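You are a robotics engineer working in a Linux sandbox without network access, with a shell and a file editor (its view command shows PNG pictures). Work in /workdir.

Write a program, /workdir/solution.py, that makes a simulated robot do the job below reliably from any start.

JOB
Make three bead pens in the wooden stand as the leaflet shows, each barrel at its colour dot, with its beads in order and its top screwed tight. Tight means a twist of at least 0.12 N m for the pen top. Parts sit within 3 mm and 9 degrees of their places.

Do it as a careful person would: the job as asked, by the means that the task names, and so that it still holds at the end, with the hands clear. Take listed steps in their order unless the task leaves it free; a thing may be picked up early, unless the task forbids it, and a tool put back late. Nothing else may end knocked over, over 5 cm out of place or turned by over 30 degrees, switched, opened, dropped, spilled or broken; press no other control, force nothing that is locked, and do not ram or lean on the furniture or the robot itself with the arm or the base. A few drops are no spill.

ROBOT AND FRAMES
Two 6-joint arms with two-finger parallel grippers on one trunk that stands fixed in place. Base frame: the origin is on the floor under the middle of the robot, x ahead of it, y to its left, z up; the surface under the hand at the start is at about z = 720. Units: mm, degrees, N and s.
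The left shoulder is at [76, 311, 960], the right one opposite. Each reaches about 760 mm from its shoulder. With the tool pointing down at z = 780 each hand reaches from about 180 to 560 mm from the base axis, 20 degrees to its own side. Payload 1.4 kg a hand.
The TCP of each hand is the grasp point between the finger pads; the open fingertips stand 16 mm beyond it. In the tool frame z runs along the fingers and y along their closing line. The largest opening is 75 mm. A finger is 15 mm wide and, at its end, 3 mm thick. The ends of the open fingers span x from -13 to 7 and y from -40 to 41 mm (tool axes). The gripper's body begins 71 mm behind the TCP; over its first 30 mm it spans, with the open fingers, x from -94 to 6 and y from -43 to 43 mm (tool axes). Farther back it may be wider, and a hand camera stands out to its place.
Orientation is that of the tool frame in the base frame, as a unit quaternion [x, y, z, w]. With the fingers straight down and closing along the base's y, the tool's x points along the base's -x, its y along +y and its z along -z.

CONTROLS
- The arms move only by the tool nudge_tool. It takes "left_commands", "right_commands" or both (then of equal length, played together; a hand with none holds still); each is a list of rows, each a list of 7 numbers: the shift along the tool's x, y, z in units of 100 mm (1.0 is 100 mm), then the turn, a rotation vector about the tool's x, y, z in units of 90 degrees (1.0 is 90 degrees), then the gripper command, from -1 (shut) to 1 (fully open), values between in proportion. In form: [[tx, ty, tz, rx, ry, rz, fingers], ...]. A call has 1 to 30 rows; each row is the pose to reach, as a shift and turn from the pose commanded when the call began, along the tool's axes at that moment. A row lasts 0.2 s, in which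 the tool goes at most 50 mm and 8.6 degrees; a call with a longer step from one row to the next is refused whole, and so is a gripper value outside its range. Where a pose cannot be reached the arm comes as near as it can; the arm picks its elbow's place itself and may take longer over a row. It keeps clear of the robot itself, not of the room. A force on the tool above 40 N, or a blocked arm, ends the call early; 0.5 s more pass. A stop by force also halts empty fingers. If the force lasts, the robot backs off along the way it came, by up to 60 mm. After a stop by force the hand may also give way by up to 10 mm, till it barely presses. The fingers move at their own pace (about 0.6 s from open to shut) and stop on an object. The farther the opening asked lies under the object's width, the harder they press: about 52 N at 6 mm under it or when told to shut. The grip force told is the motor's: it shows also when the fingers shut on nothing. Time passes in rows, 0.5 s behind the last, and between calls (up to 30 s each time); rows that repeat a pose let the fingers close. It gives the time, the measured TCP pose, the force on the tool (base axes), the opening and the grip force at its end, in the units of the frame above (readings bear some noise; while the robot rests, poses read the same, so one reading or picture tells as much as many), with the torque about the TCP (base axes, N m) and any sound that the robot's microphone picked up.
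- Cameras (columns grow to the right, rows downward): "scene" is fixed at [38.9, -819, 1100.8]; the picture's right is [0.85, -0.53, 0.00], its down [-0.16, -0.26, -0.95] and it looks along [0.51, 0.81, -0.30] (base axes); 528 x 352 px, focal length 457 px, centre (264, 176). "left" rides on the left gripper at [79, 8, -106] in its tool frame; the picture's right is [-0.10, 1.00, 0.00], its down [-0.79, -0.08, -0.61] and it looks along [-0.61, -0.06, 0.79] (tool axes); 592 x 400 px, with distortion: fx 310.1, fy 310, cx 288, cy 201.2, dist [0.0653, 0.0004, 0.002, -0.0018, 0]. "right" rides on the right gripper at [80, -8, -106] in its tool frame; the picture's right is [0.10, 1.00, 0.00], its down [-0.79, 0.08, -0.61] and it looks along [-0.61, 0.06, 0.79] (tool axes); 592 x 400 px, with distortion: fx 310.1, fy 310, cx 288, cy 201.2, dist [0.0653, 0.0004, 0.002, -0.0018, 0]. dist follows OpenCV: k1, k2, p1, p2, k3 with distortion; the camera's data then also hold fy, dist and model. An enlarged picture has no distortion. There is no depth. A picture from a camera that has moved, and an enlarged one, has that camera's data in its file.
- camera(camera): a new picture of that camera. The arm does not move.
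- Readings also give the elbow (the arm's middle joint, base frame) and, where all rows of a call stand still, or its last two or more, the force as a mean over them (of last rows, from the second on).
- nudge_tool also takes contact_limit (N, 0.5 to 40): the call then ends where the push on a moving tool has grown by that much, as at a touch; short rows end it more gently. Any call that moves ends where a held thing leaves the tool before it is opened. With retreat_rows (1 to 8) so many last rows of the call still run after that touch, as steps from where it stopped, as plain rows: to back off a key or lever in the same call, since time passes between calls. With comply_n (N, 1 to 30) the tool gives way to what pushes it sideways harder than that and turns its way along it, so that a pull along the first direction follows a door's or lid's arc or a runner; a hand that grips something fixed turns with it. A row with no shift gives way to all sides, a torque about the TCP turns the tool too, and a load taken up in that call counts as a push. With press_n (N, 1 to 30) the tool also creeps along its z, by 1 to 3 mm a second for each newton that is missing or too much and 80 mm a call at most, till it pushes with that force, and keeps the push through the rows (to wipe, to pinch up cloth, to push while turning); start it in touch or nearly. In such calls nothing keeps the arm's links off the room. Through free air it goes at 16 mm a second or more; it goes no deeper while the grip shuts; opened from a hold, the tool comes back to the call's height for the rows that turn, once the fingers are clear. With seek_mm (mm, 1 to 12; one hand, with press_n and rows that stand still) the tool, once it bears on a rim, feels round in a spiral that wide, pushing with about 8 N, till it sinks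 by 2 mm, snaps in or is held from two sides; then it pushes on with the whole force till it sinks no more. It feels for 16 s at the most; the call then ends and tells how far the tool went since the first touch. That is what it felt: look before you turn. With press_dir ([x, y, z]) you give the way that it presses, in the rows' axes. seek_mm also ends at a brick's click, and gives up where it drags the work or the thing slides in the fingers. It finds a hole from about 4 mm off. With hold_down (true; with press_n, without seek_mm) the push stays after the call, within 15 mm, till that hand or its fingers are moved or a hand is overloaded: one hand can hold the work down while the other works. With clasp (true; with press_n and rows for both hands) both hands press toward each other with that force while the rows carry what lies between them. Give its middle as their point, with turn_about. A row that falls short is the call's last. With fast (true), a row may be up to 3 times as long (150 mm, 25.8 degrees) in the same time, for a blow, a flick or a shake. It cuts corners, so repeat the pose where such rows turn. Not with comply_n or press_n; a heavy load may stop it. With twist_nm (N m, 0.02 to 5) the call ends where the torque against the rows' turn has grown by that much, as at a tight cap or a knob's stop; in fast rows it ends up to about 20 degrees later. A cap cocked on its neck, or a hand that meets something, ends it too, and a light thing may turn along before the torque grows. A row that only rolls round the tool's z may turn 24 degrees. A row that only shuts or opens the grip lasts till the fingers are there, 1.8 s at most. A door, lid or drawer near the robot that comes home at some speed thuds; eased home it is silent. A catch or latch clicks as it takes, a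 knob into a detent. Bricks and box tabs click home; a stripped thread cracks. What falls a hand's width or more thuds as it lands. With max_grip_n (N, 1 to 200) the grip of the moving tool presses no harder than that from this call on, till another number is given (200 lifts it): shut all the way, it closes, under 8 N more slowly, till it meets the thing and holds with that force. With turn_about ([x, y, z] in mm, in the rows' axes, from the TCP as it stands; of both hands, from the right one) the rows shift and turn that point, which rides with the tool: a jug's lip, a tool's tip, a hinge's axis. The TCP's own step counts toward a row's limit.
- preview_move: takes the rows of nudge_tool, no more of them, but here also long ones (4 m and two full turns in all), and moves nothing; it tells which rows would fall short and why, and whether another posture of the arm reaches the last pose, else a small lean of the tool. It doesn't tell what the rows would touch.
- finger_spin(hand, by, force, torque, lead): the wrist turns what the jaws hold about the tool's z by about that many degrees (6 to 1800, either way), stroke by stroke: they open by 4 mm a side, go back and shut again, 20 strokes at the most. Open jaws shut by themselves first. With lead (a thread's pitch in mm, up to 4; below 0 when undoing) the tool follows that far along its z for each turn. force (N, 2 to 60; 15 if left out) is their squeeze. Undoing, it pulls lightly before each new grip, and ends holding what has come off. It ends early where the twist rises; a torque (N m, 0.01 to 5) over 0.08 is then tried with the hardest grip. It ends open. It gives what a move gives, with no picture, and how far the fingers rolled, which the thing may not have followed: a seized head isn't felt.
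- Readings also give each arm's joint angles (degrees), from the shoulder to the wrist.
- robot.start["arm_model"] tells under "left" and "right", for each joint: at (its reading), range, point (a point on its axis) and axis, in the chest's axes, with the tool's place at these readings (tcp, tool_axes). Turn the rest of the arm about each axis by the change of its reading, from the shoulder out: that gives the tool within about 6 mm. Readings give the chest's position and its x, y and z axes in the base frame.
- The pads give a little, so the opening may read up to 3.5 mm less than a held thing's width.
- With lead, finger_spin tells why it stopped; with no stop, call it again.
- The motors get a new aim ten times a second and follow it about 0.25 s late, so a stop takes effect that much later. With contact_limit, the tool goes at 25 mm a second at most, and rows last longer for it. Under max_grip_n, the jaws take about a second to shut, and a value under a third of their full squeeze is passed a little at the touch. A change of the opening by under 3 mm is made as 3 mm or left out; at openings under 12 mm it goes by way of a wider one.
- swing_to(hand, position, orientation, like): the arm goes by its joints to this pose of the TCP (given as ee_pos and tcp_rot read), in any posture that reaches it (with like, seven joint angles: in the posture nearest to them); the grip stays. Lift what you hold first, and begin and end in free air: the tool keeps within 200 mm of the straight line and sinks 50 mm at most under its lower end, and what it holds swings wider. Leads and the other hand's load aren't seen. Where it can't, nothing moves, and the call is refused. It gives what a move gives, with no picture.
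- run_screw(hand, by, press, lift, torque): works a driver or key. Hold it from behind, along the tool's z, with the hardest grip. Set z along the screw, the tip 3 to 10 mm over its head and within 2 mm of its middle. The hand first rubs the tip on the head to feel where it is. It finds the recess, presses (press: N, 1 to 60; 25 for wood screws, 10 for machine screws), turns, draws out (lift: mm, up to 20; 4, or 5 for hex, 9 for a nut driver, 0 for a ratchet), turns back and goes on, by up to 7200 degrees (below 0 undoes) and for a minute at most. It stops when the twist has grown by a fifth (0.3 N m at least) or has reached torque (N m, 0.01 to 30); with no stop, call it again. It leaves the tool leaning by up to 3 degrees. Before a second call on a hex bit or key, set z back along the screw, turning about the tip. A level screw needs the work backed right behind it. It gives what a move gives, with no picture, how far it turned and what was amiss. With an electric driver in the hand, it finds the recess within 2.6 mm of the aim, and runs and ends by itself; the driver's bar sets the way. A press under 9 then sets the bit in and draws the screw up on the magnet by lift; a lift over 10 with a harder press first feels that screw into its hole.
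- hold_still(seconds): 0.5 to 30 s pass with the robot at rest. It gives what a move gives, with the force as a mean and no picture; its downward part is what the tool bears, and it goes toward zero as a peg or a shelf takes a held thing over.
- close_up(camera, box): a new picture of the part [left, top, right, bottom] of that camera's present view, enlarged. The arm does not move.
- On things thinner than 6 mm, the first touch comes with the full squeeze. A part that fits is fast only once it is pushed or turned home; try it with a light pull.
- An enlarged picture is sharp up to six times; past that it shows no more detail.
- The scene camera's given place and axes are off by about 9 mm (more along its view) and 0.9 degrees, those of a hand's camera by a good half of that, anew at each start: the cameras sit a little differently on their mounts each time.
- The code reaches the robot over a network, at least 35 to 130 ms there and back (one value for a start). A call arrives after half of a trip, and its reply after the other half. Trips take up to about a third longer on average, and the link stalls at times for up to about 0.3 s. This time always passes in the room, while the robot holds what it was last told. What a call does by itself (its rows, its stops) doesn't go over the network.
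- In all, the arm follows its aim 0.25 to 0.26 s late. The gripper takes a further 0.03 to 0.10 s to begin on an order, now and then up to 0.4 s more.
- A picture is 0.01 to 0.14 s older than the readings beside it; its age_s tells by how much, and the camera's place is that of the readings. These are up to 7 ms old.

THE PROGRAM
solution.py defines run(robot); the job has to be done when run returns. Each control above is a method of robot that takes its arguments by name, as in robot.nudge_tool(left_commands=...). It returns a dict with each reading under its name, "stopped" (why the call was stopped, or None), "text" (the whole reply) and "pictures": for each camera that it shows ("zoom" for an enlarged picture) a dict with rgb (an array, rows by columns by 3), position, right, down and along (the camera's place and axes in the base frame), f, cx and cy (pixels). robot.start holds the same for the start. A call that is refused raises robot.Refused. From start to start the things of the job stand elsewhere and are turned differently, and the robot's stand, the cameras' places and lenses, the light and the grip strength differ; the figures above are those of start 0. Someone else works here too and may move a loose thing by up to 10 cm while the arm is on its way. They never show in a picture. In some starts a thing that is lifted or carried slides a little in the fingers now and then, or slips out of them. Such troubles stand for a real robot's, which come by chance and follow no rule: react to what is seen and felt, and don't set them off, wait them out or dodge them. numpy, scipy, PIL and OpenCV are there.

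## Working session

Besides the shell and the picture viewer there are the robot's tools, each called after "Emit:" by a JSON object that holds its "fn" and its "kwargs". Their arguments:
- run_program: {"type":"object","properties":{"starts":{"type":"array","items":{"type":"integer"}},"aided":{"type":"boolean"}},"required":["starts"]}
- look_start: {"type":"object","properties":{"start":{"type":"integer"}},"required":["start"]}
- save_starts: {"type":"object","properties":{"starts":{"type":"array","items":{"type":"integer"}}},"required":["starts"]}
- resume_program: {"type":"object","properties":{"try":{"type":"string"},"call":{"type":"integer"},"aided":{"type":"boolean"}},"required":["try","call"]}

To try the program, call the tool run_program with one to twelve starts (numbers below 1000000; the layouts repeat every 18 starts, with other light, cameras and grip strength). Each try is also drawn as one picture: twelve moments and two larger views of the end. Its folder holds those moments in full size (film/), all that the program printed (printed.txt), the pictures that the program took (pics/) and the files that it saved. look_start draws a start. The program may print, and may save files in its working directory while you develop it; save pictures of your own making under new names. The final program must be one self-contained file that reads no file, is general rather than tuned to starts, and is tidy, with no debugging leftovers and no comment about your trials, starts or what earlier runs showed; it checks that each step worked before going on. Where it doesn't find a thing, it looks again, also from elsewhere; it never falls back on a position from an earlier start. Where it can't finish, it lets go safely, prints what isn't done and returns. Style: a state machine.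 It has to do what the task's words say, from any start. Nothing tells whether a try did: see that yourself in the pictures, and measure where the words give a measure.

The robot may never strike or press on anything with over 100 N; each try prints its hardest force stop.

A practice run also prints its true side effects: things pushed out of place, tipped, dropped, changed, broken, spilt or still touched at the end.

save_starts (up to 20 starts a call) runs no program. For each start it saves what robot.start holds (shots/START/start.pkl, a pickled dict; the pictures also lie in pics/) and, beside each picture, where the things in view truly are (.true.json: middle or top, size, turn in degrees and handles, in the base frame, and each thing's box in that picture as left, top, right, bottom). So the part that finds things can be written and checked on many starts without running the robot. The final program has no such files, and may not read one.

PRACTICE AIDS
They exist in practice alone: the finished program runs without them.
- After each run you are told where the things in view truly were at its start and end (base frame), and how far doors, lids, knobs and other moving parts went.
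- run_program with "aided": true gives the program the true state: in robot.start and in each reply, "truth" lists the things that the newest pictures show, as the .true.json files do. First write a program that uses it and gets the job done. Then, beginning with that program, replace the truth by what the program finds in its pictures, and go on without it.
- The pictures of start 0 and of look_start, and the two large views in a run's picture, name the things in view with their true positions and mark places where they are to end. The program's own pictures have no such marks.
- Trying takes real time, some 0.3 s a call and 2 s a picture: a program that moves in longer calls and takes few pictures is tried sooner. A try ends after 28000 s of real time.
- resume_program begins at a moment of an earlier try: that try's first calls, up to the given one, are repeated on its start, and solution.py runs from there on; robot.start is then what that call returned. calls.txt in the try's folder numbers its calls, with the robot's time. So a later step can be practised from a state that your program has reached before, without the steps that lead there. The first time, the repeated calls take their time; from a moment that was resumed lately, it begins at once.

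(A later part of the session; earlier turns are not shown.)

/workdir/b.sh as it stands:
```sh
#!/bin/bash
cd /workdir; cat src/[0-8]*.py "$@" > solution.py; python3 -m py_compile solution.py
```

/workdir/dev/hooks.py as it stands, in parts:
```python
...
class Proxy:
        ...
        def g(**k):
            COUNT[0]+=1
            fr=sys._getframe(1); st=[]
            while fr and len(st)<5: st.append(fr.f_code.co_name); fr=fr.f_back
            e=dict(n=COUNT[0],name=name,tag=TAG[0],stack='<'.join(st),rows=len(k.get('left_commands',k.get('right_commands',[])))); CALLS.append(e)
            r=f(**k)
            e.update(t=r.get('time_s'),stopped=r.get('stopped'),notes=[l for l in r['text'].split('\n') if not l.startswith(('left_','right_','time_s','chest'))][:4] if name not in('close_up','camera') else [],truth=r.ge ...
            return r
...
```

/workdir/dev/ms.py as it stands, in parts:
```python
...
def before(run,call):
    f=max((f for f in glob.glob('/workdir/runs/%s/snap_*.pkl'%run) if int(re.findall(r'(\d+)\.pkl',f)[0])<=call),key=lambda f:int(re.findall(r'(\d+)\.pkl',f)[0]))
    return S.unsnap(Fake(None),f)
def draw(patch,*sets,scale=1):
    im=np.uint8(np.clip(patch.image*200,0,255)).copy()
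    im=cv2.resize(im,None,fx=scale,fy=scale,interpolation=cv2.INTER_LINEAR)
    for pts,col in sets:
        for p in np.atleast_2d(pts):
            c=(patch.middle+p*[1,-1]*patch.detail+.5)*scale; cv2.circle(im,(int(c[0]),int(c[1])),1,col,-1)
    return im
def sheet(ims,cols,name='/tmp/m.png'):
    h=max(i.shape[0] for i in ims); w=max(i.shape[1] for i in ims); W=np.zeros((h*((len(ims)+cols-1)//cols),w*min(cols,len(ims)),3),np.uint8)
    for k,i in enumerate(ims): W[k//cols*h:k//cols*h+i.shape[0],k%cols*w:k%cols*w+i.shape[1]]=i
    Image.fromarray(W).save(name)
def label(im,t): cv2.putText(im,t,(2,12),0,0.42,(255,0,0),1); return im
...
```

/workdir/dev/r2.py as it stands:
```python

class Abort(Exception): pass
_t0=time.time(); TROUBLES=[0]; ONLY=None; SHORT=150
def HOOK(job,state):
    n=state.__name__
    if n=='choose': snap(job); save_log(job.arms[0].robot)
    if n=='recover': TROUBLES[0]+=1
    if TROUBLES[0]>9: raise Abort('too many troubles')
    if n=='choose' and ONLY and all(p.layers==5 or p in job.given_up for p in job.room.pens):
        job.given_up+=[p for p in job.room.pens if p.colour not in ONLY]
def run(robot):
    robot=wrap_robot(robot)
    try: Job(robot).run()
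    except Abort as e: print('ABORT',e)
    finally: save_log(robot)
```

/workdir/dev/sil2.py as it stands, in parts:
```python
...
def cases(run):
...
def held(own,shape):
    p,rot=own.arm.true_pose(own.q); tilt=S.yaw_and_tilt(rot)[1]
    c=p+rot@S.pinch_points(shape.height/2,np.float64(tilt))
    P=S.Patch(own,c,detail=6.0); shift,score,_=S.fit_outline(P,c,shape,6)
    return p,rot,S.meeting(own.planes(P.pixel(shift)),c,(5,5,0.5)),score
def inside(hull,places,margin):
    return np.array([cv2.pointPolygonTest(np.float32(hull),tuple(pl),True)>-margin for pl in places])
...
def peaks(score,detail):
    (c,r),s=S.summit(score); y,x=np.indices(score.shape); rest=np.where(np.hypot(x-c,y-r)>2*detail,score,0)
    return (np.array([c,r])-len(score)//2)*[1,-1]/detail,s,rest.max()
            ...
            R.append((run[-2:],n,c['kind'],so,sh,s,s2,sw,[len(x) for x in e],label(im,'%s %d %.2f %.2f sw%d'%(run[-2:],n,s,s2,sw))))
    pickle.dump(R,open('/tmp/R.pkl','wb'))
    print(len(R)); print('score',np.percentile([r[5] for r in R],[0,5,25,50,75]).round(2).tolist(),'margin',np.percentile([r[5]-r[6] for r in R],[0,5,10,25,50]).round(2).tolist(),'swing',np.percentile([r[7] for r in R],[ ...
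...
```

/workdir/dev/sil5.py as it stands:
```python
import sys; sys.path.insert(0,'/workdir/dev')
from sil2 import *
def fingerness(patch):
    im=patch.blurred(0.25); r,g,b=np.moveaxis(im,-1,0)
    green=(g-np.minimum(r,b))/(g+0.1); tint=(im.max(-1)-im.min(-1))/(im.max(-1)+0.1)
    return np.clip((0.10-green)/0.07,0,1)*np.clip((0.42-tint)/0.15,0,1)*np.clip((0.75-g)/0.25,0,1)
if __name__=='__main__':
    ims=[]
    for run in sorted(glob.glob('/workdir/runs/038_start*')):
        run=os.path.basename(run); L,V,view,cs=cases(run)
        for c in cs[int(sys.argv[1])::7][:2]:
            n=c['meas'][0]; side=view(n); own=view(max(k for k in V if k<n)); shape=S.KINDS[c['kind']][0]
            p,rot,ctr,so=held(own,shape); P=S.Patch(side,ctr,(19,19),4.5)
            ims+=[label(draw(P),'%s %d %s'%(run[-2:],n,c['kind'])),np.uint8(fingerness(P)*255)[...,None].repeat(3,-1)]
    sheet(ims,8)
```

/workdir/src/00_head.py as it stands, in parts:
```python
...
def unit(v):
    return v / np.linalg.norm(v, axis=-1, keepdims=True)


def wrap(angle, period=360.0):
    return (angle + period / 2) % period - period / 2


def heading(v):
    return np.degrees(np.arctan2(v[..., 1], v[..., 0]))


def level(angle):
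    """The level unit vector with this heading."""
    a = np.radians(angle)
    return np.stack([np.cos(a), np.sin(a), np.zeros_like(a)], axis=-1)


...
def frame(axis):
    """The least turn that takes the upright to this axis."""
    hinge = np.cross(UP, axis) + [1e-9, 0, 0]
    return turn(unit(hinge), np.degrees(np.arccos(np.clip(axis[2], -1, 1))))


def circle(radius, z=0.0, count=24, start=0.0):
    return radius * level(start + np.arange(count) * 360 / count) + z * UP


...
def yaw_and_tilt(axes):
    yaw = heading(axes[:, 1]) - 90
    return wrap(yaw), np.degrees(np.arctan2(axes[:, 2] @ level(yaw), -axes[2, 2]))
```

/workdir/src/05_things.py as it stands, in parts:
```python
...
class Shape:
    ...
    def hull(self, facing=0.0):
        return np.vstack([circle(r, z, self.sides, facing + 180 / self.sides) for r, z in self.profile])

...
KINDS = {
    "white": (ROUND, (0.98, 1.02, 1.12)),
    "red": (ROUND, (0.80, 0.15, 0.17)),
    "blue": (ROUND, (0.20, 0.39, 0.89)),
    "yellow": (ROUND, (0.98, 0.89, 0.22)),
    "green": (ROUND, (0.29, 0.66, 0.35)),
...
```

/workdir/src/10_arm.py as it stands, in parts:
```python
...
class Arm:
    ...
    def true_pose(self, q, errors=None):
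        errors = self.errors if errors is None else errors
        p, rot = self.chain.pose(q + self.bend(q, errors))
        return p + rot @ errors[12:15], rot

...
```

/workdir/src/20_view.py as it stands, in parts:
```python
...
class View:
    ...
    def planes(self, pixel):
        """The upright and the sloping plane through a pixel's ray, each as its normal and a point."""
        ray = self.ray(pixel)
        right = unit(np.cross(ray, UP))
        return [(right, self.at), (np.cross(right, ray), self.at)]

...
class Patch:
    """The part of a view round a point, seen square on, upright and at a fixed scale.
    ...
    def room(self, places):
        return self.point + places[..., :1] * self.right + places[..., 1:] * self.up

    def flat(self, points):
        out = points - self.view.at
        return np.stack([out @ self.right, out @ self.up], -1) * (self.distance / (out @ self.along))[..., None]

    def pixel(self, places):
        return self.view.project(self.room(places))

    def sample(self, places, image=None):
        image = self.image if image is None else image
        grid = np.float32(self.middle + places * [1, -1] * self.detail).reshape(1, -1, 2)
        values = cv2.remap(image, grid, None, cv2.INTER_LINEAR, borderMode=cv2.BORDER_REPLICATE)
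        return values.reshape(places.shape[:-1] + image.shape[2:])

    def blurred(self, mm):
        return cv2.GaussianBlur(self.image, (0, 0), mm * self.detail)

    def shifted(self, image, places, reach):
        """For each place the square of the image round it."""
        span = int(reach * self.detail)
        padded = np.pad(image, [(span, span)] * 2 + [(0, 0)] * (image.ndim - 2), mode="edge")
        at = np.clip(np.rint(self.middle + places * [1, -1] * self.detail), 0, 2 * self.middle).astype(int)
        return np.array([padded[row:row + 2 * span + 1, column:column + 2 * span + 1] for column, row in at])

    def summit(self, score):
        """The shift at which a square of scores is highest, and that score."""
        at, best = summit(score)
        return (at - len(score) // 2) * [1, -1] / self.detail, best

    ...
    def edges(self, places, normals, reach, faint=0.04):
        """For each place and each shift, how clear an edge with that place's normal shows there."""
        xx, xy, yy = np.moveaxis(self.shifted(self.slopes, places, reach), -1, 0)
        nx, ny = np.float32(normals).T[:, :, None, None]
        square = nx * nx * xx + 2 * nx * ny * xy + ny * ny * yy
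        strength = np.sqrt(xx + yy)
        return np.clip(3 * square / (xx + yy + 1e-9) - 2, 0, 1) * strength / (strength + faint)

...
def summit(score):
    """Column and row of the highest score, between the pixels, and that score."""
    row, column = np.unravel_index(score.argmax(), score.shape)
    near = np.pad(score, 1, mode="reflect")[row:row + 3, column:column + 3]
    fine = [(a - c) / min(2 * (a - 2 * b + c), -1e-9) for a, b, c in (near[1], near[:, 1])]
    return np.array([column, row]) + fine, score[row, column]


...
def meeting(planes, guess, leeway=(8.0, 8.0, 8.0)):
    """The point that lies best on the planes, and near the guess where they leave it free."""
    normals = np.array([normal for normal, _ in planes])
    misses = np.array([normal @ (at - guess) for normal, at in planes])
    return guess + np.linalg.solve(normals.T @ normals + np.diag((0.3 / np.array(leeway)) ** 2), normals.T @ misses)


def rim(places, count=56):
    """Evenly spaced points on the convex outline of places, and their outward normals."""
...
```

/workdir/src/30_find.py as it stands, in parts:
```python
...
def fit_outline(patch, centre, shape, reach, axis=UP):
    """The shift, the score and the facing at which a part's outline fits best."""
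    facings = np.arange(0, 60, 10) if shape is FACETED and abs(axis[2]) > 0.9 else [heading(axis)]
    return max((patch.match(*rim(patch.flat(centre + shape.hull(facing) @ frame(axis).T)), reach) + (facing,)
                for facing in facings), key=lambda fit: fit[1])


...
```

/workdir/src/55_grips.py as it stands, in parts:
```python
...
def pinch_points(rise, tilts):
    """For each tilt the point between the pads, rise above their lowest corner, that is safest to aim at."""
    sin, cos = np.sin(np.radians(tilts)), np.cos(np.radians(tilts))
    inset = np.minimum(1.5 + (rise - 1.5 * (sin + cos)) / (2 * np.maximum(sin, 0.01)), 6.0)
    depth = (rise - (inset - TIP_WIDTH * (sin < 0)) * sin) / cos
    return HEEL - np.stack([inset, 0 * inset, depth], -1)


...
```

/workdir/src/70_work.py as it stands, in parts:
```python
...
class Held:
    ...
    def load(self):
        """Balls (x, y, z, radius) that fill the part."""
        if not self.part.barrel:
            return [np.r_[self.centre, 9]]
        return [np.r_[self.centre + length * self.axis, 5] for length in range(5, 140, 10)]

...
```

```bash
cd /workdir; ./b.sh dev/hooks.py dev/r2.py; cat dev/sn.py; cd dev; python3 sil5.py 1; python3 -c "
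from PIL import Image; print(Image.open('/tmp/m.png').size)"
```

```text
import sys,time,re; sys.path.insert(0,'/workdir/dev')
from data import *
S=build(['/workdir/dev/hooks.py']); S.dbg=lambda *a:None
np.set_printoptions(precision=1,suppress=True,linewidth=200)
def snapshot(run,k=-1):
    f=sorted(glob.glob('/workdir/runs/%s/snap_*.pkl'%run),key=lambda f:int(re.findall(r'(\d+)\.pkl',f)[0]))[k]
    return S.unsnap(Fake(None),f)
(1384, 1038)
```

View /tmp/m.png

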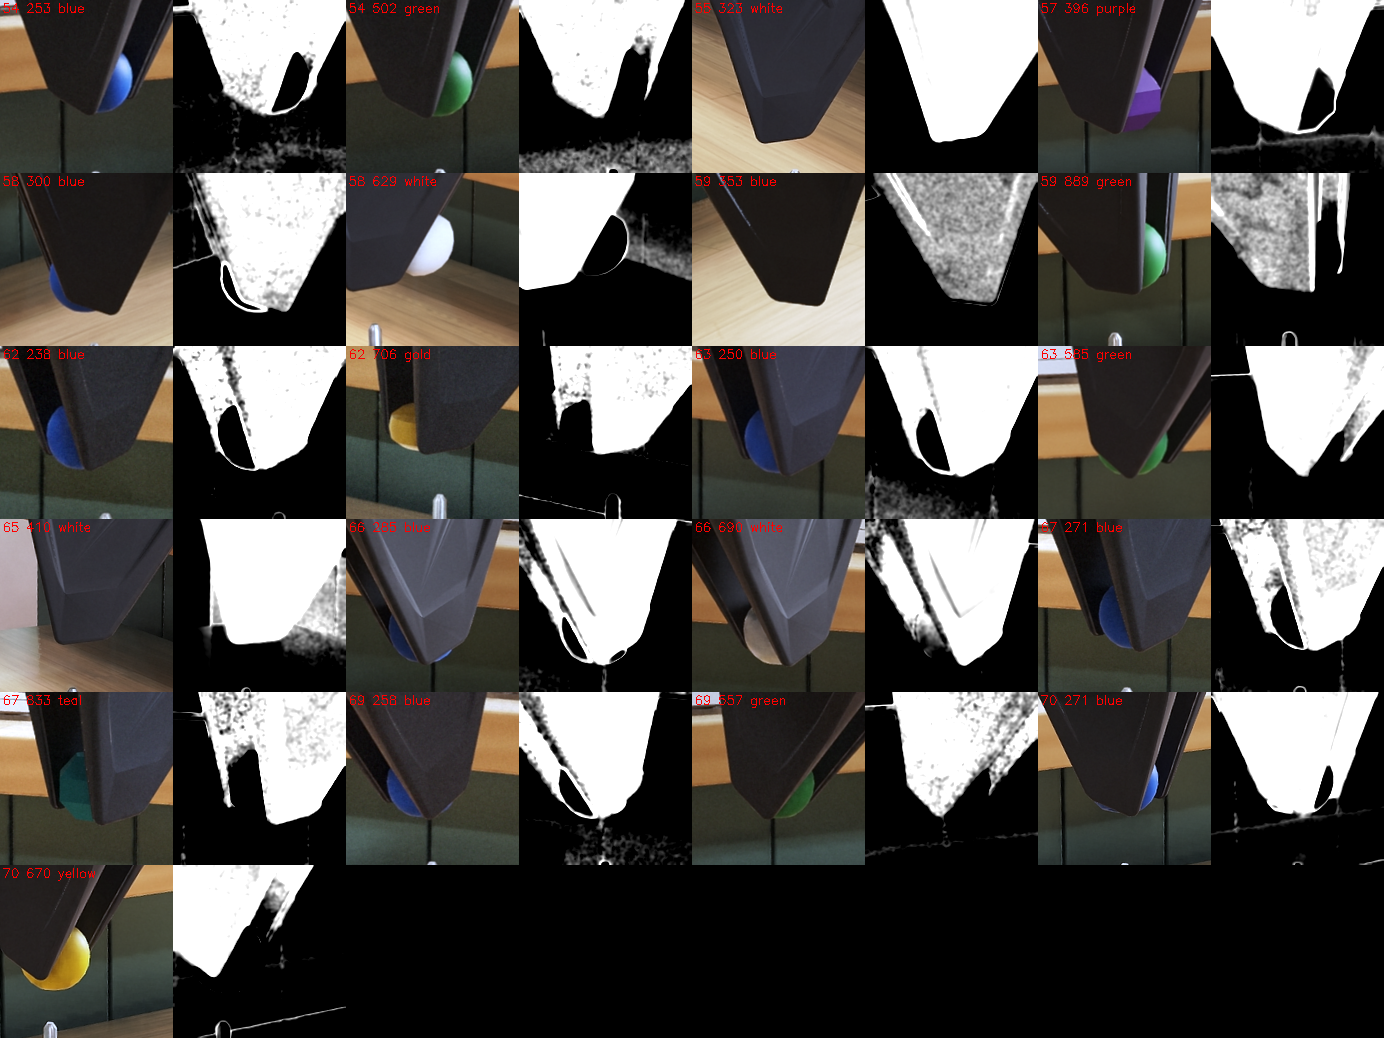

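```bash
cd /workdir/dev; cat data.py; python3 - <<'E'
from sil2 import *
L,V,view,cs=cases('038_start54')
c=cs[0]; n=c['meas'][0]; print(c)
for e in L['calls']:
    if e['n'] in (n-1,n): print(e['n'],e['name'],e.get('truth'))
print(V[n][1]['pic'])
E
sed -n '/STATE place pink white/,/STATE check/p' ../runs/038_start54/dbg.txt
```

```text
import sys,pickle,glob,json,os
import numpy as np
from PIL import Image
sys.path.insert(0,'/workdir')
def build(extra=()):
    src=''.join(open(f).read() for f in sorted(glob.glob('/workdir/src/[0-8]*.py'))+list(extra))
    open('/tmp/S_%d.py'%os.getpid(),'w').write(src)
    import importlib.util
    sp=importlib.util.spec_from_file_location('S','/tmp/S_%d.py'%os.getpid()); m=importlib.util.module_from_spec(sp); sys.modules['S']=m; sp.loader.exec_module(m)
    return m
class Fake:
    class Refused(Exception): pass
    def __init__(s,start): s.start=start
def truth(n):
    out={}
    for f in glob.glob('/workdir/shots/%d/pics/*.true.json'%(n%18)):
        for t in json.load(open(f))['things']:
            out[(t['name'],tuple(t['centre']))]=t
    return list(out.values())
def load(S,folder,own=False):
    L=pickle.load(open(folder+'/log.pkl','rb'))
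    for pic in L['start']['pictures'].values():
        if pic['rgb'] is None: pic['rgb']=np.zeros((400,592,3),np.uint8)
    robot=Fake(L['start'])
    arms={h:S.Arm(robot,h) for h in ('left','right')}
    files=sorted(glob.glob(folder+'/pics/*_zoom.png'),key=lambda f:int(os.path.basename(f).split('_')[0]))
    views=[]
    for f,v in zip(files[-len(L['views']):],L['views']):
        pic=dict(v['pic'],rgb=np.array(Image.open(f).convert('RGB')))
        if own: arms[v['side']].errors=v['errors']; arms[v['side']].white=v['white']
        w=S.View(arms[v['side']],v['q'],pic); w.tag=v['tag']; w.file=f; w.width=v['width']; w.meta=v
        views.append(w)
    return L,arms,views
def calibrated(S,n):
    L,arms,views=load(S,'/workdir/runs/011_start%d'%n)
    for h in arms: arms[h].white=S.mat_colour([v for v in views if v.arm.side==h and v.tag=='wide'])
    seen=[]; tips=[]
    for v in views:
        if v.tag=='tips': tips+=[S.fingertip(v,s,v.width) for s in (-1,1)]
        else: seen+=S.sockets(v)+(S.upright_beads(v))
    for gate in (1000,8):
        cal=S.Calibration(list(arms.values()))
        for s in tips:
            if s: cal.add(s,None,0.1)
        marks=[]
        for s in seen:
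            if gate>100 and s.kind in('white','gold'): continue
            s.view.place(); s.anchor=s.view.on_level(s.pixel,s.anchor[2])
            near=[m for k,m in marks if k==s.kind and np.linalg.norm(m.at-s.anchor)<gate]
            if not near: marks.append((s.kind,S.Mark(s.anchor,0.3))); near=[marks[-1][1]]
            cal.add(s,near[0],0.4 if s.view.tag=='tile' else 0.6)
        cal.solve(12)
    for v in views: v.place()
    return arms,views,marks,cal
{'pen': 'pink', 'kind': 'white', 'start': 198, 'meas': [206, 215, 219, 223], 'sunk': [221]}
205 hold_still [{'name': 'pen barrel', 'centre': [514.0, 19.0, 802.0], 'size': [10.0, 10.0, 140.0], 'yaw': -78.0, 'tilt': 0, 'foot_top_z': [732.0, 872.0]}, {'name': 'round bead', 'centre': [465.0, 195.0, 733.0], 'size': [16.0, 16.0, 14.0], 'yaw': -90.0, 'tilt': 0, 'foot_top_z': [726.0, 740.0]}, {'name': 'faceted bead', 'centre': [428.0, -328.0, 733.0], 'size': [16.0, 18.0, 14.0], 'yaw': 148.0, 'tilt': 0, 'foot_top_z': [726.0, 740.0]}, {'name': 'flat bead', 'centre': [405.0, 250.0, 730.0], 'size': [18.0, 18.0, 8.0], 'yaw': -90.0, 'tilt': 0, 'foot_top_z': [726.0, 734.0]}, {'name': 'round bead', 'centre': [540.0, 159.0, 733.0], 'size': [16.0, 16.0, 14.0], 'yaw': -65.0, 'tilt': 0, 'foot_top_z': [726.0, 740.0]}, {'name': 'pen barrel', 'centre': [514.0, -51.0, 802.0], 'size': [10.0, 10.0, 140.0], 'yaw': -44.0, 'tilt': 0, 'foot_top_z': [732.0, 872.0]}, {'name': 'round bead', 'centre': [375.0, -276.0, 733.0], 'size': [16.0, 16.0, 14.0], 'yaw': -122.0, 'tilt': 0, 'foot_top_z': [726.0, 740.0]}, {'name': 'flat bead', 'centre': [427.0, 107.0, 730.0], 'size': [18.0, 18.0, 8.0], 'yaw': 34.0, 'tilt': 0, 'foot_top_z': [726.0, 734.0]}, {'name': 'round bead', 'centre': [516.0, 19.0, 890.0], 'size': [16.0, 16.0, 14.0], 'yaw': -39.0, 'tilt':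 0, 'foot_top_z': [883.0, 897.0]}, {'name': 'faceted bead', 'centre': [488.0, 84.0, 733.0], 'size': [16.0, 18.0, 14.0], 'yaw': -115.0, 'tilt': 0, 'foot_top_z': [726.0, 740.0]}, {'name': 'pen barrel', 'centre': [514.0, -121.0, 802.0], 'size': [10.0, 10.0, 140.0], 'yaw': -67.0, 'tilt': 0, 'foot_top_z': [732.0, 872.0]}, {'name': 'faceted bead', 'centre': [434.0, 198.0, 733.0], 'size': [16.0, 18.0, 14.0], 'yaw': -176.0, 'tilt': 0, 'foot_top_z': [726.0, 740.0]}, {'name': 'round bead', 'centre': [525.0, 195.0, 733.0], 'size': [16.0, 16.0, 14.0], 'yaw': -90.0, 'tilt': 0, 'foot_top_z': [726.0, 740.0]}, {'name': 'round bead', 'centre': [442.0, -445.0, 733.0], 'size': [16.0, 16.0, 14.0], 'yaw': -83.0, 'tilt': 0, 'foot_top_z': [726.0, 740.0]}, {'name': 'flat bead', 'centre': [473.0, 233.0, 730.0], 'size': [18.0, 18.0, 8.0], 'yaw': 78.0, 'tilt': 0, 'foot_top_z': [726.0, 734.0]}, {'name': 'pen top', 'centre': [435.0, 0.0, 733.0], 'size': [12.0, 12.0, 14.0], 'yaw': 177.0, 'tilt': 0, 'foot_top_z': [726.0, 739.0]}]
206 close_up [{'name': 'pen barrel', 'centre': [514.0, 19.0, 802.0], 'size': [10.0, 10.0, 140.0], 'yaw': -78.0, 'tilt': 0, 'foot_top_z': [732.0, 872.0]}, {'name': 'round bead', 'centre': [465.0, 195.0, 733.0], 'size': [16.0, 16.0, 14.0], 'yaw': -90.0, 'tilt': 0, 'foot_top_z': [726.0, 740.0]}, {'name': 'faceted bead', 'centre': [428.0, -328.0, 733.0], 'size': [16.0, 18.0, 14.0], 'yaw': 148.0, 'tilt': 0, 'foot_top_z': [726.0, 740.0]}, {'name': 'flat bead', 'centre': [405.0, 250.0, 730.0], 'size': [18.0, 18.0, 8.0], 'yaw': -90.0, 'tilt': 0, 'foot_top_z': [726.0, 734.0]}, {'name': 'round bead', 'centre': [540.0, 159.0, 733.0], 'size': [16.0, 16.0, 14.0], 'yaw': -65.0, 'tilt': 0, 'foot_top_z': [726.0, 740.0]}, {'name': 'pen barrel', 'centre': [514.0, -51.0, 802.0], 'size': [10.0,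 10.0, 140.0], 'yaw': -44.0, 'tilt': 0, 'foot_top_z': [732.0, 872.0]}, {'name': 'round bead', 'centre': [375.0, -276.0, 733.0], 'size': [16.0, 16.0, 14.0], 'yaw': -122.0, 'tilt': 0, 'foot_top_z': [726.0, 740.0]}, {'name': 'flat bead', 'centre': [427.0, 107.0, 730.0], 'size': [18.0, 18.0, 8.0], 'yaw': 34.0, 'tilt': 0, 'foot_top_z': [726.0, 734.0]}, {'name': 'round bead', 'centre': [516.0, 19.0, 890.0], 'size': [16.0, 16.0, 14.0], 'yaw': -39.0, 'tilt': 0, 'foot_top_z': [883.0, 897.0]}, {'name': 'faceted bead', 'centre': [488.0, 84.0, 733.0], 'size': [16.0, 18.0, 14.0], 'yaw': -115.0, 'tilt': 0, 'foot_top_z': [726.0, 740.0]}, {'name': 'pen barrel', 'centre': [514.0, -121.0, 802.0], 'size': [10.0, 10.0, 140.0], 'yaw': -67.0, 'tilt': 0, 'foot_top_z': [732.0, 872.0]}, {'name': 'faceted bead', 'centre': [434.0, 198.0, 733.0], 'size': [16.0, 18.0, 14.0], 'yaw': -176.0, 'tilt': 0, 'foot_top_z': [726.0, 740.0]}, {'name': 'round bead', 'centre': [525.0, 195.0, 733.0], 'size': [16.0, 16.0, 14.0], 'yaw': -90.0, 'tilt': 0, 'foot_top_z': [726.0, 740.0]}, {'name': 'round bead', 'centre': [442.0, -445.0, 733.0], 'size': [16.0, 16.0, 14.0], 'yaw': -83.0, 'tilt': 0, 'foot_top_z': [726.0, 740.0]}, {'name': 'flat bead', 'centre': [473.0, 233.0, 730.0], 'size': [18.0, 18.0, 8.0], 'yaw': 78.0, 'tilt': 0, 'foot_top_z': [726.0, 734.0]}, {'name': 'pen top', 'centre': [435.0, 0.0, 733.0], 'size': [12.0, 12.0, 14.0], 'yaw': 177.0, 'tilt': 0, 'foot_top_z': [726.0, 739.0]}]
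{'position': array([250. , -56. , 954.4]), 'right': array([-0.3,  1. , -0.1]), 'down': array([-0.1,  0. ,  1. ]), 'along': array([1. , 0.3, 0.1]), 'f': 1306.7, 'cx': 297.6, 'cy': 588.8, 'age_s': 0.055}
 198 STATE place pink white 316.20
 206   held own 0.77 fingers 0.27 [-4.   2.8] arc 0.40 [ 0.1 -3.6] depth 0.5
 206   measure [-1.  -0.1 -3.2] hold [-0.2 -0.   0.5] tip [-1.4 -1.1 -2.8] rel [ 1.5  0.1 10.5]
 213   hover True was 0.8
 215   held own 0.76 fingers 0.15 [-2.5  4.9] arc 0.40 [-0.7  2. ] depth -1.3
 215   measure [ 0.1 -0.1 -1.9] hold [ 0.8  0.  -1.1] tip [-0.9 -0.8 -1.2] rel [0.  0.1 5. ]
 217   hover True was 0.8
 219   held own 0.75 fingers 0.19 [-3.5  5. ] arc 0.42 [0.1 0.5] depth -0.1
 219   measure [ 0.3 -0.2 -1.5] hold [ 0.1  0.  -0. ] tip [-0.4 -0.5 -0.8] rel [ 0.2 -0.6  5.5]
 221  sunk True [-3.8  1.3  1.7]
 223   held own 0.74 fingers 0.15 [-3.1  5. ] arc 0.36 [-0.2  0.9] depth -0.5
 223   measure [ 0.8 -0.3 -0.9] hold [ 0.1  0.1 -0.5] tip [-2.3  0.6 -0.8] rel [ -0.3   0.1 -11.7]
 225 STATE check pink white 350.90
```

```bash
cd /workdir/dev; cat > pairs.py <<'E'
from sil2 import *
NAME={S.ROUND:'round bead',S.FACETED:'faceted bead',S.FLAT:'flat bead',S.CAP:'pen top'}
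def pairs(pattern='038_start*',step=1,first=False):
    k=0
    for run in sorted(glob.glob('/workdir/runs/'+pattern)):
        run=os.path.basename(run); L,V,view,cs=cases(run); C={e['n']:e for e in L['calls']}
        for c in cs:
            job=None
            for i,n in enumerate(c['meas'][:1] if first else c['meas']):
                k+=1
                if k%step: continue
                job=job or before(run,c['start']); pen=[p for p in job.room.pens if p.colour==c['pen']][0]
                side=view(n); own=view(max(m for m in V if m<n and V[m][1]['side']!=side.arm.side)); shape=S.KINDS[c['kind']][0]
                T=C[n].get('truth') or []
                bar=[t for t in T if t['name']=='pen barrel' and np.linalg.norm(np.array(t['centre'])[:2]-pen.tip[:2])<35]
                tip=np.r_[bar[0]['centre'][:2],bar[0]['foot_top_z'][1]] if bar else None
                part=sorted([t for t in T if t['name']==NAME[shape] and t['centre'][2]>850 and np.linalg.norm(np.array(t['centre'])[:2]-pen.tip[:2])<30],key=lambda t:-t['centre'][2])
                true=np.array(part[0]['centre']) if part else None
                yield dict(run=run[-2:],n=n,i=i,kind=c['kind'],shape=shape,pen=pen,own=own,side=side,tip=tip,true=true,sunk=n-2 in c['sunk'] or n-3 in c['sunk'],lean=bar[0]['tilt'] if bar else None,tilt=part[0]['tilt'] if part else None,start=c['start'])
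def fingerness(patch,ref=0):
    im=patch.blurred(0.25); r,g,b=np.moveaxis(im,-1,0)
    green=(g-np.minimum(r,b))/(g+0.1)-ref; tint=(im.max(-1)-im.min(-1))/(im.max(-1)+0.1)
    return np.clip((0.10-green)/0.07,0,1)*np.clip((0.42-tint)/0.15,0,1)*np.clip((0.75-g)/0.25,0,1)
E
cat > ff.py <<'E'
from pairs import *
from scipy.optimize import least_squares
def model(x,width,side):
    front0,t0,heel1,front1,t1,oh1,of1,of0=x
    pts=[(6,0,16),(front0,0,16),(6,t0,16),(front0+of0,t0,16),(heel1,0,-8),(front1,0,-8),(heel1-oh1,t1,-8),(front1+of1,t1,-8)]
    return np.array([(a,side*(width/2+b),c) for a,b,c in pts])
x0=np.array([-5,3,6,-28,9.5,0,0,0.])
D=[]
for d in pairs(step=3):
    if d['sunk']: continue
    own,side=d['own'],d['side']; p,rot,ctr,so=held(own,d['shape']); w=own.arm.width
    P=S.Patch(side,ctr,(30,30),5.0); F=fingerness(P); near=np.sign((side.at-p)@rot[:,1])
    rims=[S.rim(P.flat(p+model(x0,w,s)@rot.T),140) for s in (near,-near)]; bead=S.rim(P.flat(ctr+d['shape'].hull()))[0]
    pts=[]
    for k in (0,1):
        pl,no=rims[k]; keep=(np.linalg.norm(pl-P.flat(p+rot@[0,(near,-near)[k]*w/2,16]),axis=1)<17)&~inside(rims[1-k][0],pl,2)&~inside(bead,pl,2)
        pts+=[(a,b,k) for a,b in zip(pl[keep],no[keep])]
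    pl,no,which=(np.array(c) for c in zip(*pts))
    sc=sum(P.shifted(F,pl-k*no,11)-P.shifted(F,pl+k*no,11) for k in (1,2.5)).mean(0)/2
    sh,s=P.summit(sc)
    if s<0.6: continue
    t=np.linspace(-2.5,2.5,26); prof=P.sample(pl[:,None]+sh+t[:,None]*no[:,None],F)
    ok=(prof[:,:3].mean(1)>0.8)&(prof[:,-3:].mean(1)<0.15)
    off=-2.5+prof.mean(1)*5.2-0.1
    if ok.sum()>15: D.append((P,p,rot,w,near,(pl+sh+off[:,None]*no)[ok],which[ok],sh)); P.image=None
print(len(D))
def res(x,d,sh):
    P,p,rot,w,near,e,which,_=d; out=np.zeros(len(e))
    for k in (0,1):
        h=cv2.convexHull(np.float32(P.flat(p+model(x,w,(near,-near)[k])@rot.T)))[:,0].astype(float); a=h; b=np.roll(h,-1,0); n=S.unit((b-a)@[[0,-1],[1,0]])
        out[which==k]=(((e[which==k]-sh)[:,None]-a)*n).sum(-1).max(1)
    return out
x=x0.copy(); sh=[d[-1] for d in D]
from scipy.sparse import lil_matrix
N=sum(len(d[5]) for d in D); sp=lil_matrix((N+8,8+2*len(D))); r=0
for k,d in enumerate(D): sp[r:r+len(d[5]),:8]=1; sp[r:r+len(d[5]),8+2*k:10+2*k]=1; r+=len(d[5])
sp[N:,:8]=1
f=lambda z:np.r_[np.concatenate([res(z[:8],d,z[8+2*k:10+2*k]) for k,d in enumerate(D)]),(z[:8]-x0)*0.2]
z0=np.r_[x0,np.ravel(sh)]; print('before',f(z0).std())
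o=least_squares(f,z0,jac_sparsity=sp,loss='soft_l1',f_scale=0.2,diff_step=1e-3,max_nfev=40); print(o.x[:8].round(2).tolist(),o.fun.std(),np.median(np.abs(o.fun)))
E
time python3 ff.py
```

```text
137
before 0.4769557882602707
[-6.72, 3.55, 5.67, -27.71, 5.56, -1.03, 0.25, 2.4] 0.23706066002834986 0.10181575378394814
real	0m18.190s
user	0m16.867s
sys	0m1.172s
```

```bash
cd /workdir/dev; cat > hm.py <<'E'
from pairs import *
from scipy.spatial import ConvexHull
END=np.array([(6,0,16),(-6.5,0,16),(6,3.5,16),(-4.5,3.5,16),(6,0,-8),(-27.7,0,-8),(6.5,5.5,-8),(-27.5,5.5,-8)])
def outside(outline,places):
    pl,no=outline; return ((places[:,None]-pl)*no).sum(-1).max(1)
def dullness(patch,sure):
    im=patch.blurred(0.25); r,g,b=np.moveaxis(im,-1,0)
    green=(g-np.minimum(r,b))/(g+0.1); tint=(im.max(-1)-im.min(-1))/(im.max(-1)+0.1)
    green=green-np.clip(np.median(patch.sample(sure,green)),0,0.08)
    return np.clip((0.09-green)/0.07,0,1)*np.clip((0.42-tint)/0.15,0,1)*np.clip((0.75-g)/0.25,0,1)
def fingers(P,p,rot,w,part,reach=11):
    near=np.sign((P.view.at-p)@rot[:,1])
    ends=[p+((END+[0,w/2,0])*[1,s,1])@rot.T for s in (near,-near)]
    rims=[S.rim(P.flat(e),120) for e in ends]; pl=[];no=[]
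    for k in (0,1):
        a,b=rims[k]; keep=(np.linalg.norm(a-P.flat(ends[k][:4].mean(0)),axis=1)<18)&(outside(rims[1-k],a)>1)&(outside(part,a)>1)
        pl+=list(a[keep]); no+=list(b[keep])
    pl,no=np.array(pl),np.array(no)
    F=dullness(P,P.flat(ends[0][4:].mean(0))+S.circle(4)[:,:2])
    sc=sum(P.shifted(F,pl-k*no,reach)-P.shifted(F,pl+k*no,reach) for k in (0.5,2.0)).mean(0)/2
    sh,s,s2=peaks(sc,P.detail)
    return sh,s,s2,(rims[0][0]+sh,rims[0][1]),pl+sh
def arc(P,centre,shape,ray,near,axis=S.UP):
    best=[]
    slide=P.flat(centre+ray)-P.flat(centre); W=np.linalg.inv(2.5**2*np.outer(slide,slide)+0.6**2*np.eye(2)); reach=5
    right,up=np.meshgrid(*(s*np.linspace(-reach,reach,2*int(reach*P.detail)+1) for s in (1,-1)))
    odd=W[0,0]*right**2+2*W[0,1]*right*up+W[1,1]*up**2
    rows,cols=np.indices(P.image.shape[:2]); 
    free=np.ones(P.image.shape[:2],np.uint8); corners=np.int32(np.rint(P.middle+(near[0]+0.6*near[1])*[1,-1]*P.detail)); cv2.fillPoly(free,[corners],0); free=np.float32(free)
    for facing in np.arange(0,60,10) if shape is S.FACETED else [0]:
        pl,no=S.rim(P.flat(centre+shape.hull(facing)@S.frame(axis).T))
        vis=P.shifted(free,pl,reach); e=P.edges(pl,no,reach,0.02)
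        sc=((e-0.25)*vis).sum(0)/np.sqrt(vis.sum(0)+4)
        sh,s=P.summit(sc-0.1*odd); k=np.clip(np.int32(np.rint(len(sc)//2+sh*[1,-1]*P.detail)),0,len(sc)-1)
        best.append((s,sh,vis.sum(0)[k[1],k[0]],2.5**2*slide@W@sh,pl+sh))
    return max(best,key=lambda b:b[0])
if __name__=='__main__':
  R=[]
  for d in pairs(step=int(sys.argv[1])):
    own,side,shape=d['own'],d['side'],d['shape']; p,rot=own.arm.true_pose(own.q); w=own.arm.width; yaw,tilt=S.yaw_and_tilt(rot)
    c=p+rot@S.pinch_points(shape.height/2,np.float64(tilt))-1.0*S.UP
    Po=S.Patch(own,c,detail=6.0); shift,so,_=S.fit_outline(Po,c,shape,7); ctr=S.meeting(own.planes(Po.pixel(shift)),c,(5,5,0.3))
    P=S.Patch(side,ctr,(32,32),5.0); part=S.rim(P.flat(ctr+shape.hull()))
    sh,s,s2,near,pl=fingers(P,p,rot,w,part); off=P.room(sh)-ctr; ray=S.unit(ctr-own.at)
    sa,sha,vis,depth,ol=arc(P,ctr+off,shape,ray,near)
    r=dict(run=d['run'],n=d['n'],i=d['i'],kind=d['kind'],so=so,sh=sh,s=s,s2=s2,sa=sa,vis=vis,depth=depth,sha=sha,tilt=tilt,sunk=d['sunk'],sw=abs(S.wrap(S.heading(ctr-side.at)-yaw)),ahead=(ctr-c)@S.level(yaw),start=d['start'])
    r['im']=label(draw(P,(pl,(255,0,0)),(ol,(0,255,0)))[50:-70,60:-60].copy(),'%s %d f%.2f a%.1f v%d d%.1f'%(d['run'],d['n'],s,sa,vis,depth))
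    R.append(r)
  pickle.dump(R,open('/tmp/R.pkl','wb')); g=lambda k:np.array([r[k] for r in R]); pc=lambda v:np.percentile(v,[0,2,10,25,50,75,90,98,100]).round(2).tolist()
  print(len(R))
  for k in ('so','s','sa','vis','depth','ahead'): print(k,pc(g(k)))
  print('margin',pc(g('s')-g('s2')),'shift',pc(np.abs(g('sh')).max(1)))
  R.sort(key=lambda r:r['s']); sheet([r['im'] for r in R[:28]],7)
E
time python3 hm.py 2
```

```text
341
so [0.28, 0.31, 0.47, 0.58, 0.68, 0.75, 0.78, 0.83, 0.86]
s [0.52, 0.6, 0.69, 0.78, 0.87, 0.94, 0.98, 1.0, 1.0]
sa [-0.76, -0.23, 1.07, 1.81, 2.19, 2.52, 2.81, 2.99, 3.28]
vis [3.0, 5.0, 12.0, 16.0, 20.0, 24.0, 29.0, 35.0, 56.0]
depth [-5.54, -4.14, -2.51, -0.9, -0.36, 0.22, 1.07, 3.67, 5.92]
ahead [-8.84, -7.29, -1.24, -0.28, 0.85, 2.55, 4.87, 11.8, 13.95]
margin [0.01, 0.02, 0.09, 0.13, 0.2, 0.24, 0.27, 0.3, 0.34] shift [0.14, 0.48, 1.02, 1.65, 2.54, 3.8, 5.02, 7.2, 10.06]
real	0m27.737s
user	0m26.156s
sys	0m1.839s
```

View /tmp/m.png

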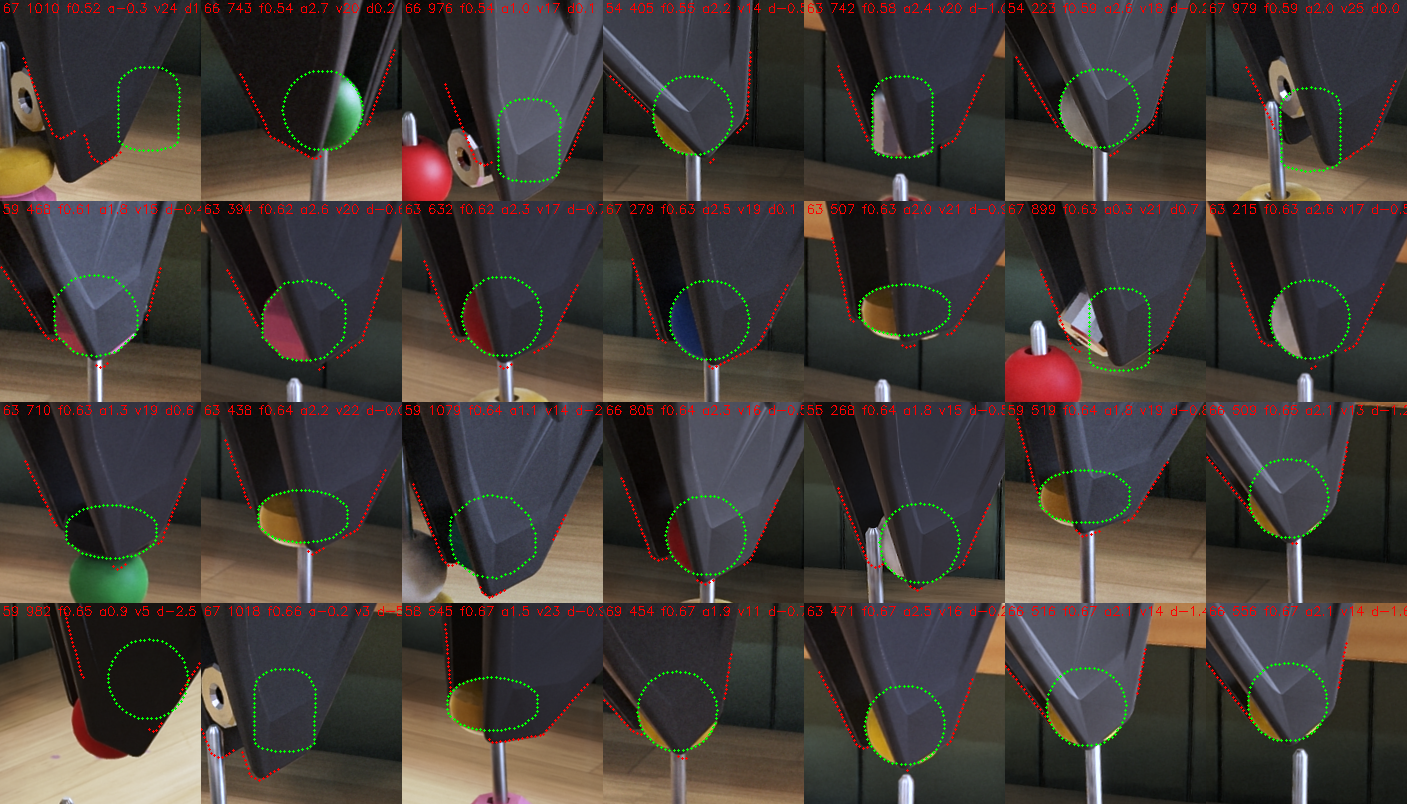

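```bash
cd /workdir/dev; cat > hm2.py <<'E'
from hm import *
def fingers2(P,p,rot,w,part,reach=11):
    near=np.sign((P.view.at-p)@rot[:,1])
    ends=[p+((END+[0,w/2,0])*[1,s,1])@rot.T for s in (near,-near)]
    rims=[S.rim(P.flat(e),120) for e in ends]; pl=[];no=[]
    for k in (0,1):
        a,b=rims[k]; keep=(np.linalg.norm(a-P.flat(ends[k][:4].mean(0)),axis=1)<18)&(outside(rims[1-k],a)>1)&(outside(part,a)>1)
        pl+=list(a[keep]); no+=list(b[keep])
    pl,no=np.array(pl),np.array(no)
    F=dullness(P,P.flat(ends[0][4:].mean(0))+S.circle(4)[:,:2])
    sc=sum(P.shifted(F,pl-k*no,reach)-P.shifted(F,pl+k*no,reach) for k in (0.5,2.0)).mean(0)/2
    e=P.edges(pl,no,reach,0.02).mean(0); a,b=rims[0]; keep=(np.linalg.norm(a-P.flat(ends[0][:4].mean(0)),axis=1)<18)
    e2=P.edges(a[keep],b[keep],reach,0.02).mean(0)
    return [peaks(x,P.detail) for x in (sc,sc+0.5*e,sc+e,sc+0.5*e2,sc+e2)],rims[0]
R=[]
for d in pairs(step=2):
    own,side,shape=d['own'],d['side'],d['shape']; p,rot=own.arm.true_pose(own.q); w=own.arm.width; yaw,tilt=S.yaw_and_tilt(rot)
    c=p+rot@S.pinch_points(shape.height/2,np.float64(tilt))-0.8*S.UP
    Po=S.Patch(own,c,detail=6.0); shift,so,_=S.fit_outline(Po,c,shape,7); ctr=S.meeting(own.planes(Po.pixel(shift)),c,(5,5,0.3))
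    if d['i']>2 or so<0.5: continue
    P=S.Patch(side,ctr,(32,32),5.0); part=S.rim(P.flat(ctr+shape.hull()))
    fs,near=fingers2(P,p,rot,w,part); sh=fs[1][0]; ray=S.unit(ctr-own.at)
    sa,sha,vis,depth,ol=arc(P,P.room(sh),shape,ray,(near[0]+sh,near[1]))
    slide=P.flat(ctr+ray); perp=S.unit(slide)@[[0,1],[-1,0]]
    if sa>1.8: R.append((d['kind'],d['run'],tilt,[((sh+sha-f[0])@perp,(sh+sha-f[0])@slide/(slide@slide),f[1]-f[2]) for f in fs]))
A=np.array([r[3] for r in R]); print(len(R))
for k in range(5): print(k,'perp',np.percentile(A[:,k,0],[1,10,50,90,99]).round(2).tolist(),'depth',np.percentile(A[:,k,1],[1,10,50,90,99]).round(2).tolist(),'margin',np.percentile(A[:,k,2],[0,2,10,50]).round(2).tolist())
for key in (0,1):
    print({v:(round(float(np.median(A[[r[key]==v for r in R],2,1])),1),round(float(np.std(A[[r[key]==v for r in R],2,1])),1)) for v in sorted({r[key] for r in R})})
print(np.polyfit([r[2] for r in R],A[:,2,1],1).round(3).tolist())
E
time python3 hm2.py
```

```text
180
0 perp [-1.39, -0.74, -0.23, 0.47, 1.21] depth [-1.44, -0.64, 0.15, 1.6, 6.32] margin [0.0, 0.07, 0.11, 0.22]
1 perp [-1.02, -0.66, -0.17, 0.37, 0.91] depth [-1.31, -0.63, 0.17, 1.64, 6.3] margin [0.06, 0.08, 0.18, 0.33]
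2 perp [-1.02, -0.64, -0.16, 0.43, 0.91] depth [-1.29, -0.54, 0.18, 1.69, 6.27] margin [0.0, 0.13, 0.23, 0.41]
3 perp [-1.05, -0.68, -0.14, 0.39, 0.96] depth [-1.34, -0.58, 0.13, 1.74, 6.31] margin [0.08, 0.13, 0.23, 0.37]
4 perp [-1.05, -0.7, -0.1, 0.37, 0.84] depth [-1.3, -0.53, 0.16, 1.82, 6.29] margin [0.06, 0.18, 0.32, 0.48]
{'black': (1.1, 1.3), 'blue': (0.0, 0.5), 'gold': (-0.1, 1.4), 'green': (-0.0, 0.2), 'pink': (0.1, 1.1), 'purple': (0.7, 1.2), 'red': (-0.2, 1.8), 'teal': (0.0, 1.2), 'top': (0.7, 1.9), 'white': (0.0, 0.5), 'yellow': (0.4, 1.7)}
{'54': (0.2, 0.5), '55': (0.4, 0.6), '57': (0.4, 1.5), '58': (-0.2, 0.9), '59': (0.9, 1.5), '62': (0.1, 0.7), '63': (0.0, 2.0), '65': (-0.4, 0.3), '66': (0.1, 1.0), '67': (-0.3, 0.8), '69': (0.3, 1.0), '70': (0.3, 1.9)}
[0.035, -0.33]
real	0m23.232s
user	0m22.011s
sys	0m1.602s
```

```bash
cd /workdir/dev; cat > ow.py <<'E'
from hm import *
R=[]
for d in pairs():
    own,shape=d['own'],d['shape']; p,rot=own.arm.true_pose(own.q); w=own.arm.width; yaw,tilt=S.yaw_and_tilt(rot)
    c=p+rot@S.pinch_points(shape.height/2,np.float64(tilt))-0.8*S.UP
    Po=S.Patch(own,c,detail=6.0); shift,so,f=S.fit_outline(Po,c,shape,7)
    if d['i']==0: R.append((so,d['kind'],d['tilt'],label(draw(Po,(S.rim(Po.flat(c+shape.hull(f)))[0]+shift,(0,255,0)))[20:-20,20:-20].copy(),'%s %d %s %.2f t%s'%(d['run'],d['n'],d['kind'],so,d['tilt']))))
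for k in S.KINDS: print(k,np.percentile([r[0] for r in R if r[1]==k] or [0],[0,10,50,100]).round(2).tolist(),sorted(r[2] for r in R if r[1]==k and r[2] is not None))
R.sort(key=lambda r:r[0]); sheet([r[-1] for r in R[:21]],7)
E
time python3 ow.py; python3 - <<'E'
import pickle
L=pickle.load(open('/workdir/runs/038_start54/log.pkl','rb')); print({k:(v.tolist() if hasattr(v,'tolist') else v) for k,v in L['views'][50]['pic'].items()})
E
```

```text
white [0.35, 0.39, 0.7, 0.83] [0, 0, 0, 0, 0, 1, 1, 1, 1, 1, 1, 1, 1, 1, 1, 1, 1, 1, 1, 1, 1, 2, 2, 32, 33, 33, 33]
red [0.73, 0.73, 0.76, 0.83] [0, 0, 0, 1, 1, 1, 1, 1]
blue [0.69, 0.74, 0.77, 0.86] [0, 0, 0, 0, 0, 1, 1, 1, 1, 1, 1, 14, 17, 21]
yellow [0.65, 0.65, 0.7, 0.78] [0, 0, 0, 1, 1, 1, 1, 2, 2, 13]
green [0.57, 0.64, 0.78, 0.84] [0, 1, 1, 1, 1, 1, 3]
pink [0.63, 0.65, 0.7, 0.79] [0, 0, 1, 1, 1, 1, 1, 1, 1, 1, 2, 3, 6]
teal [0.56, 0.66, 0.73, 0.84] [0, 0, 1, 1, 1, 1, 1, 1, 22]
purple [0.66, 0.66, 0.72, 0.84] [0, 1, 1, 1, 1, 1, 1, 1, 1, 1, 1, 2]
gold [0.53, 0.58, 0.68, 0.74] [0, 0, 0, 0, 1, 1, 1, 1, 1, 1, 1, 1, 1, 1, 1, 1, 1, 1, 2, 2, 3]
black [0.51, 0.56, 0.59, 0.77] [0, 0, 1, 1, 1, 1, 16, 25]
top [0.46, 0.49, 0.57, 0.71] [0, 0, 1, 1, 1, 1, 2, 17]
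{'position': [432.5, 244.6, 856.2], 'right': [0.9489, 0.309, 0.0648], 'down': [-0.0746, 0.0202, 0.997], 'along': [0.3068, -0.9508, 0.0422], 'f': 933.4, 'cx': 277.6, 'cy': 504.4, 'age_s': 0.033}
real	0m29.421s
user	0m25.444s
sys	0m4.064s
```

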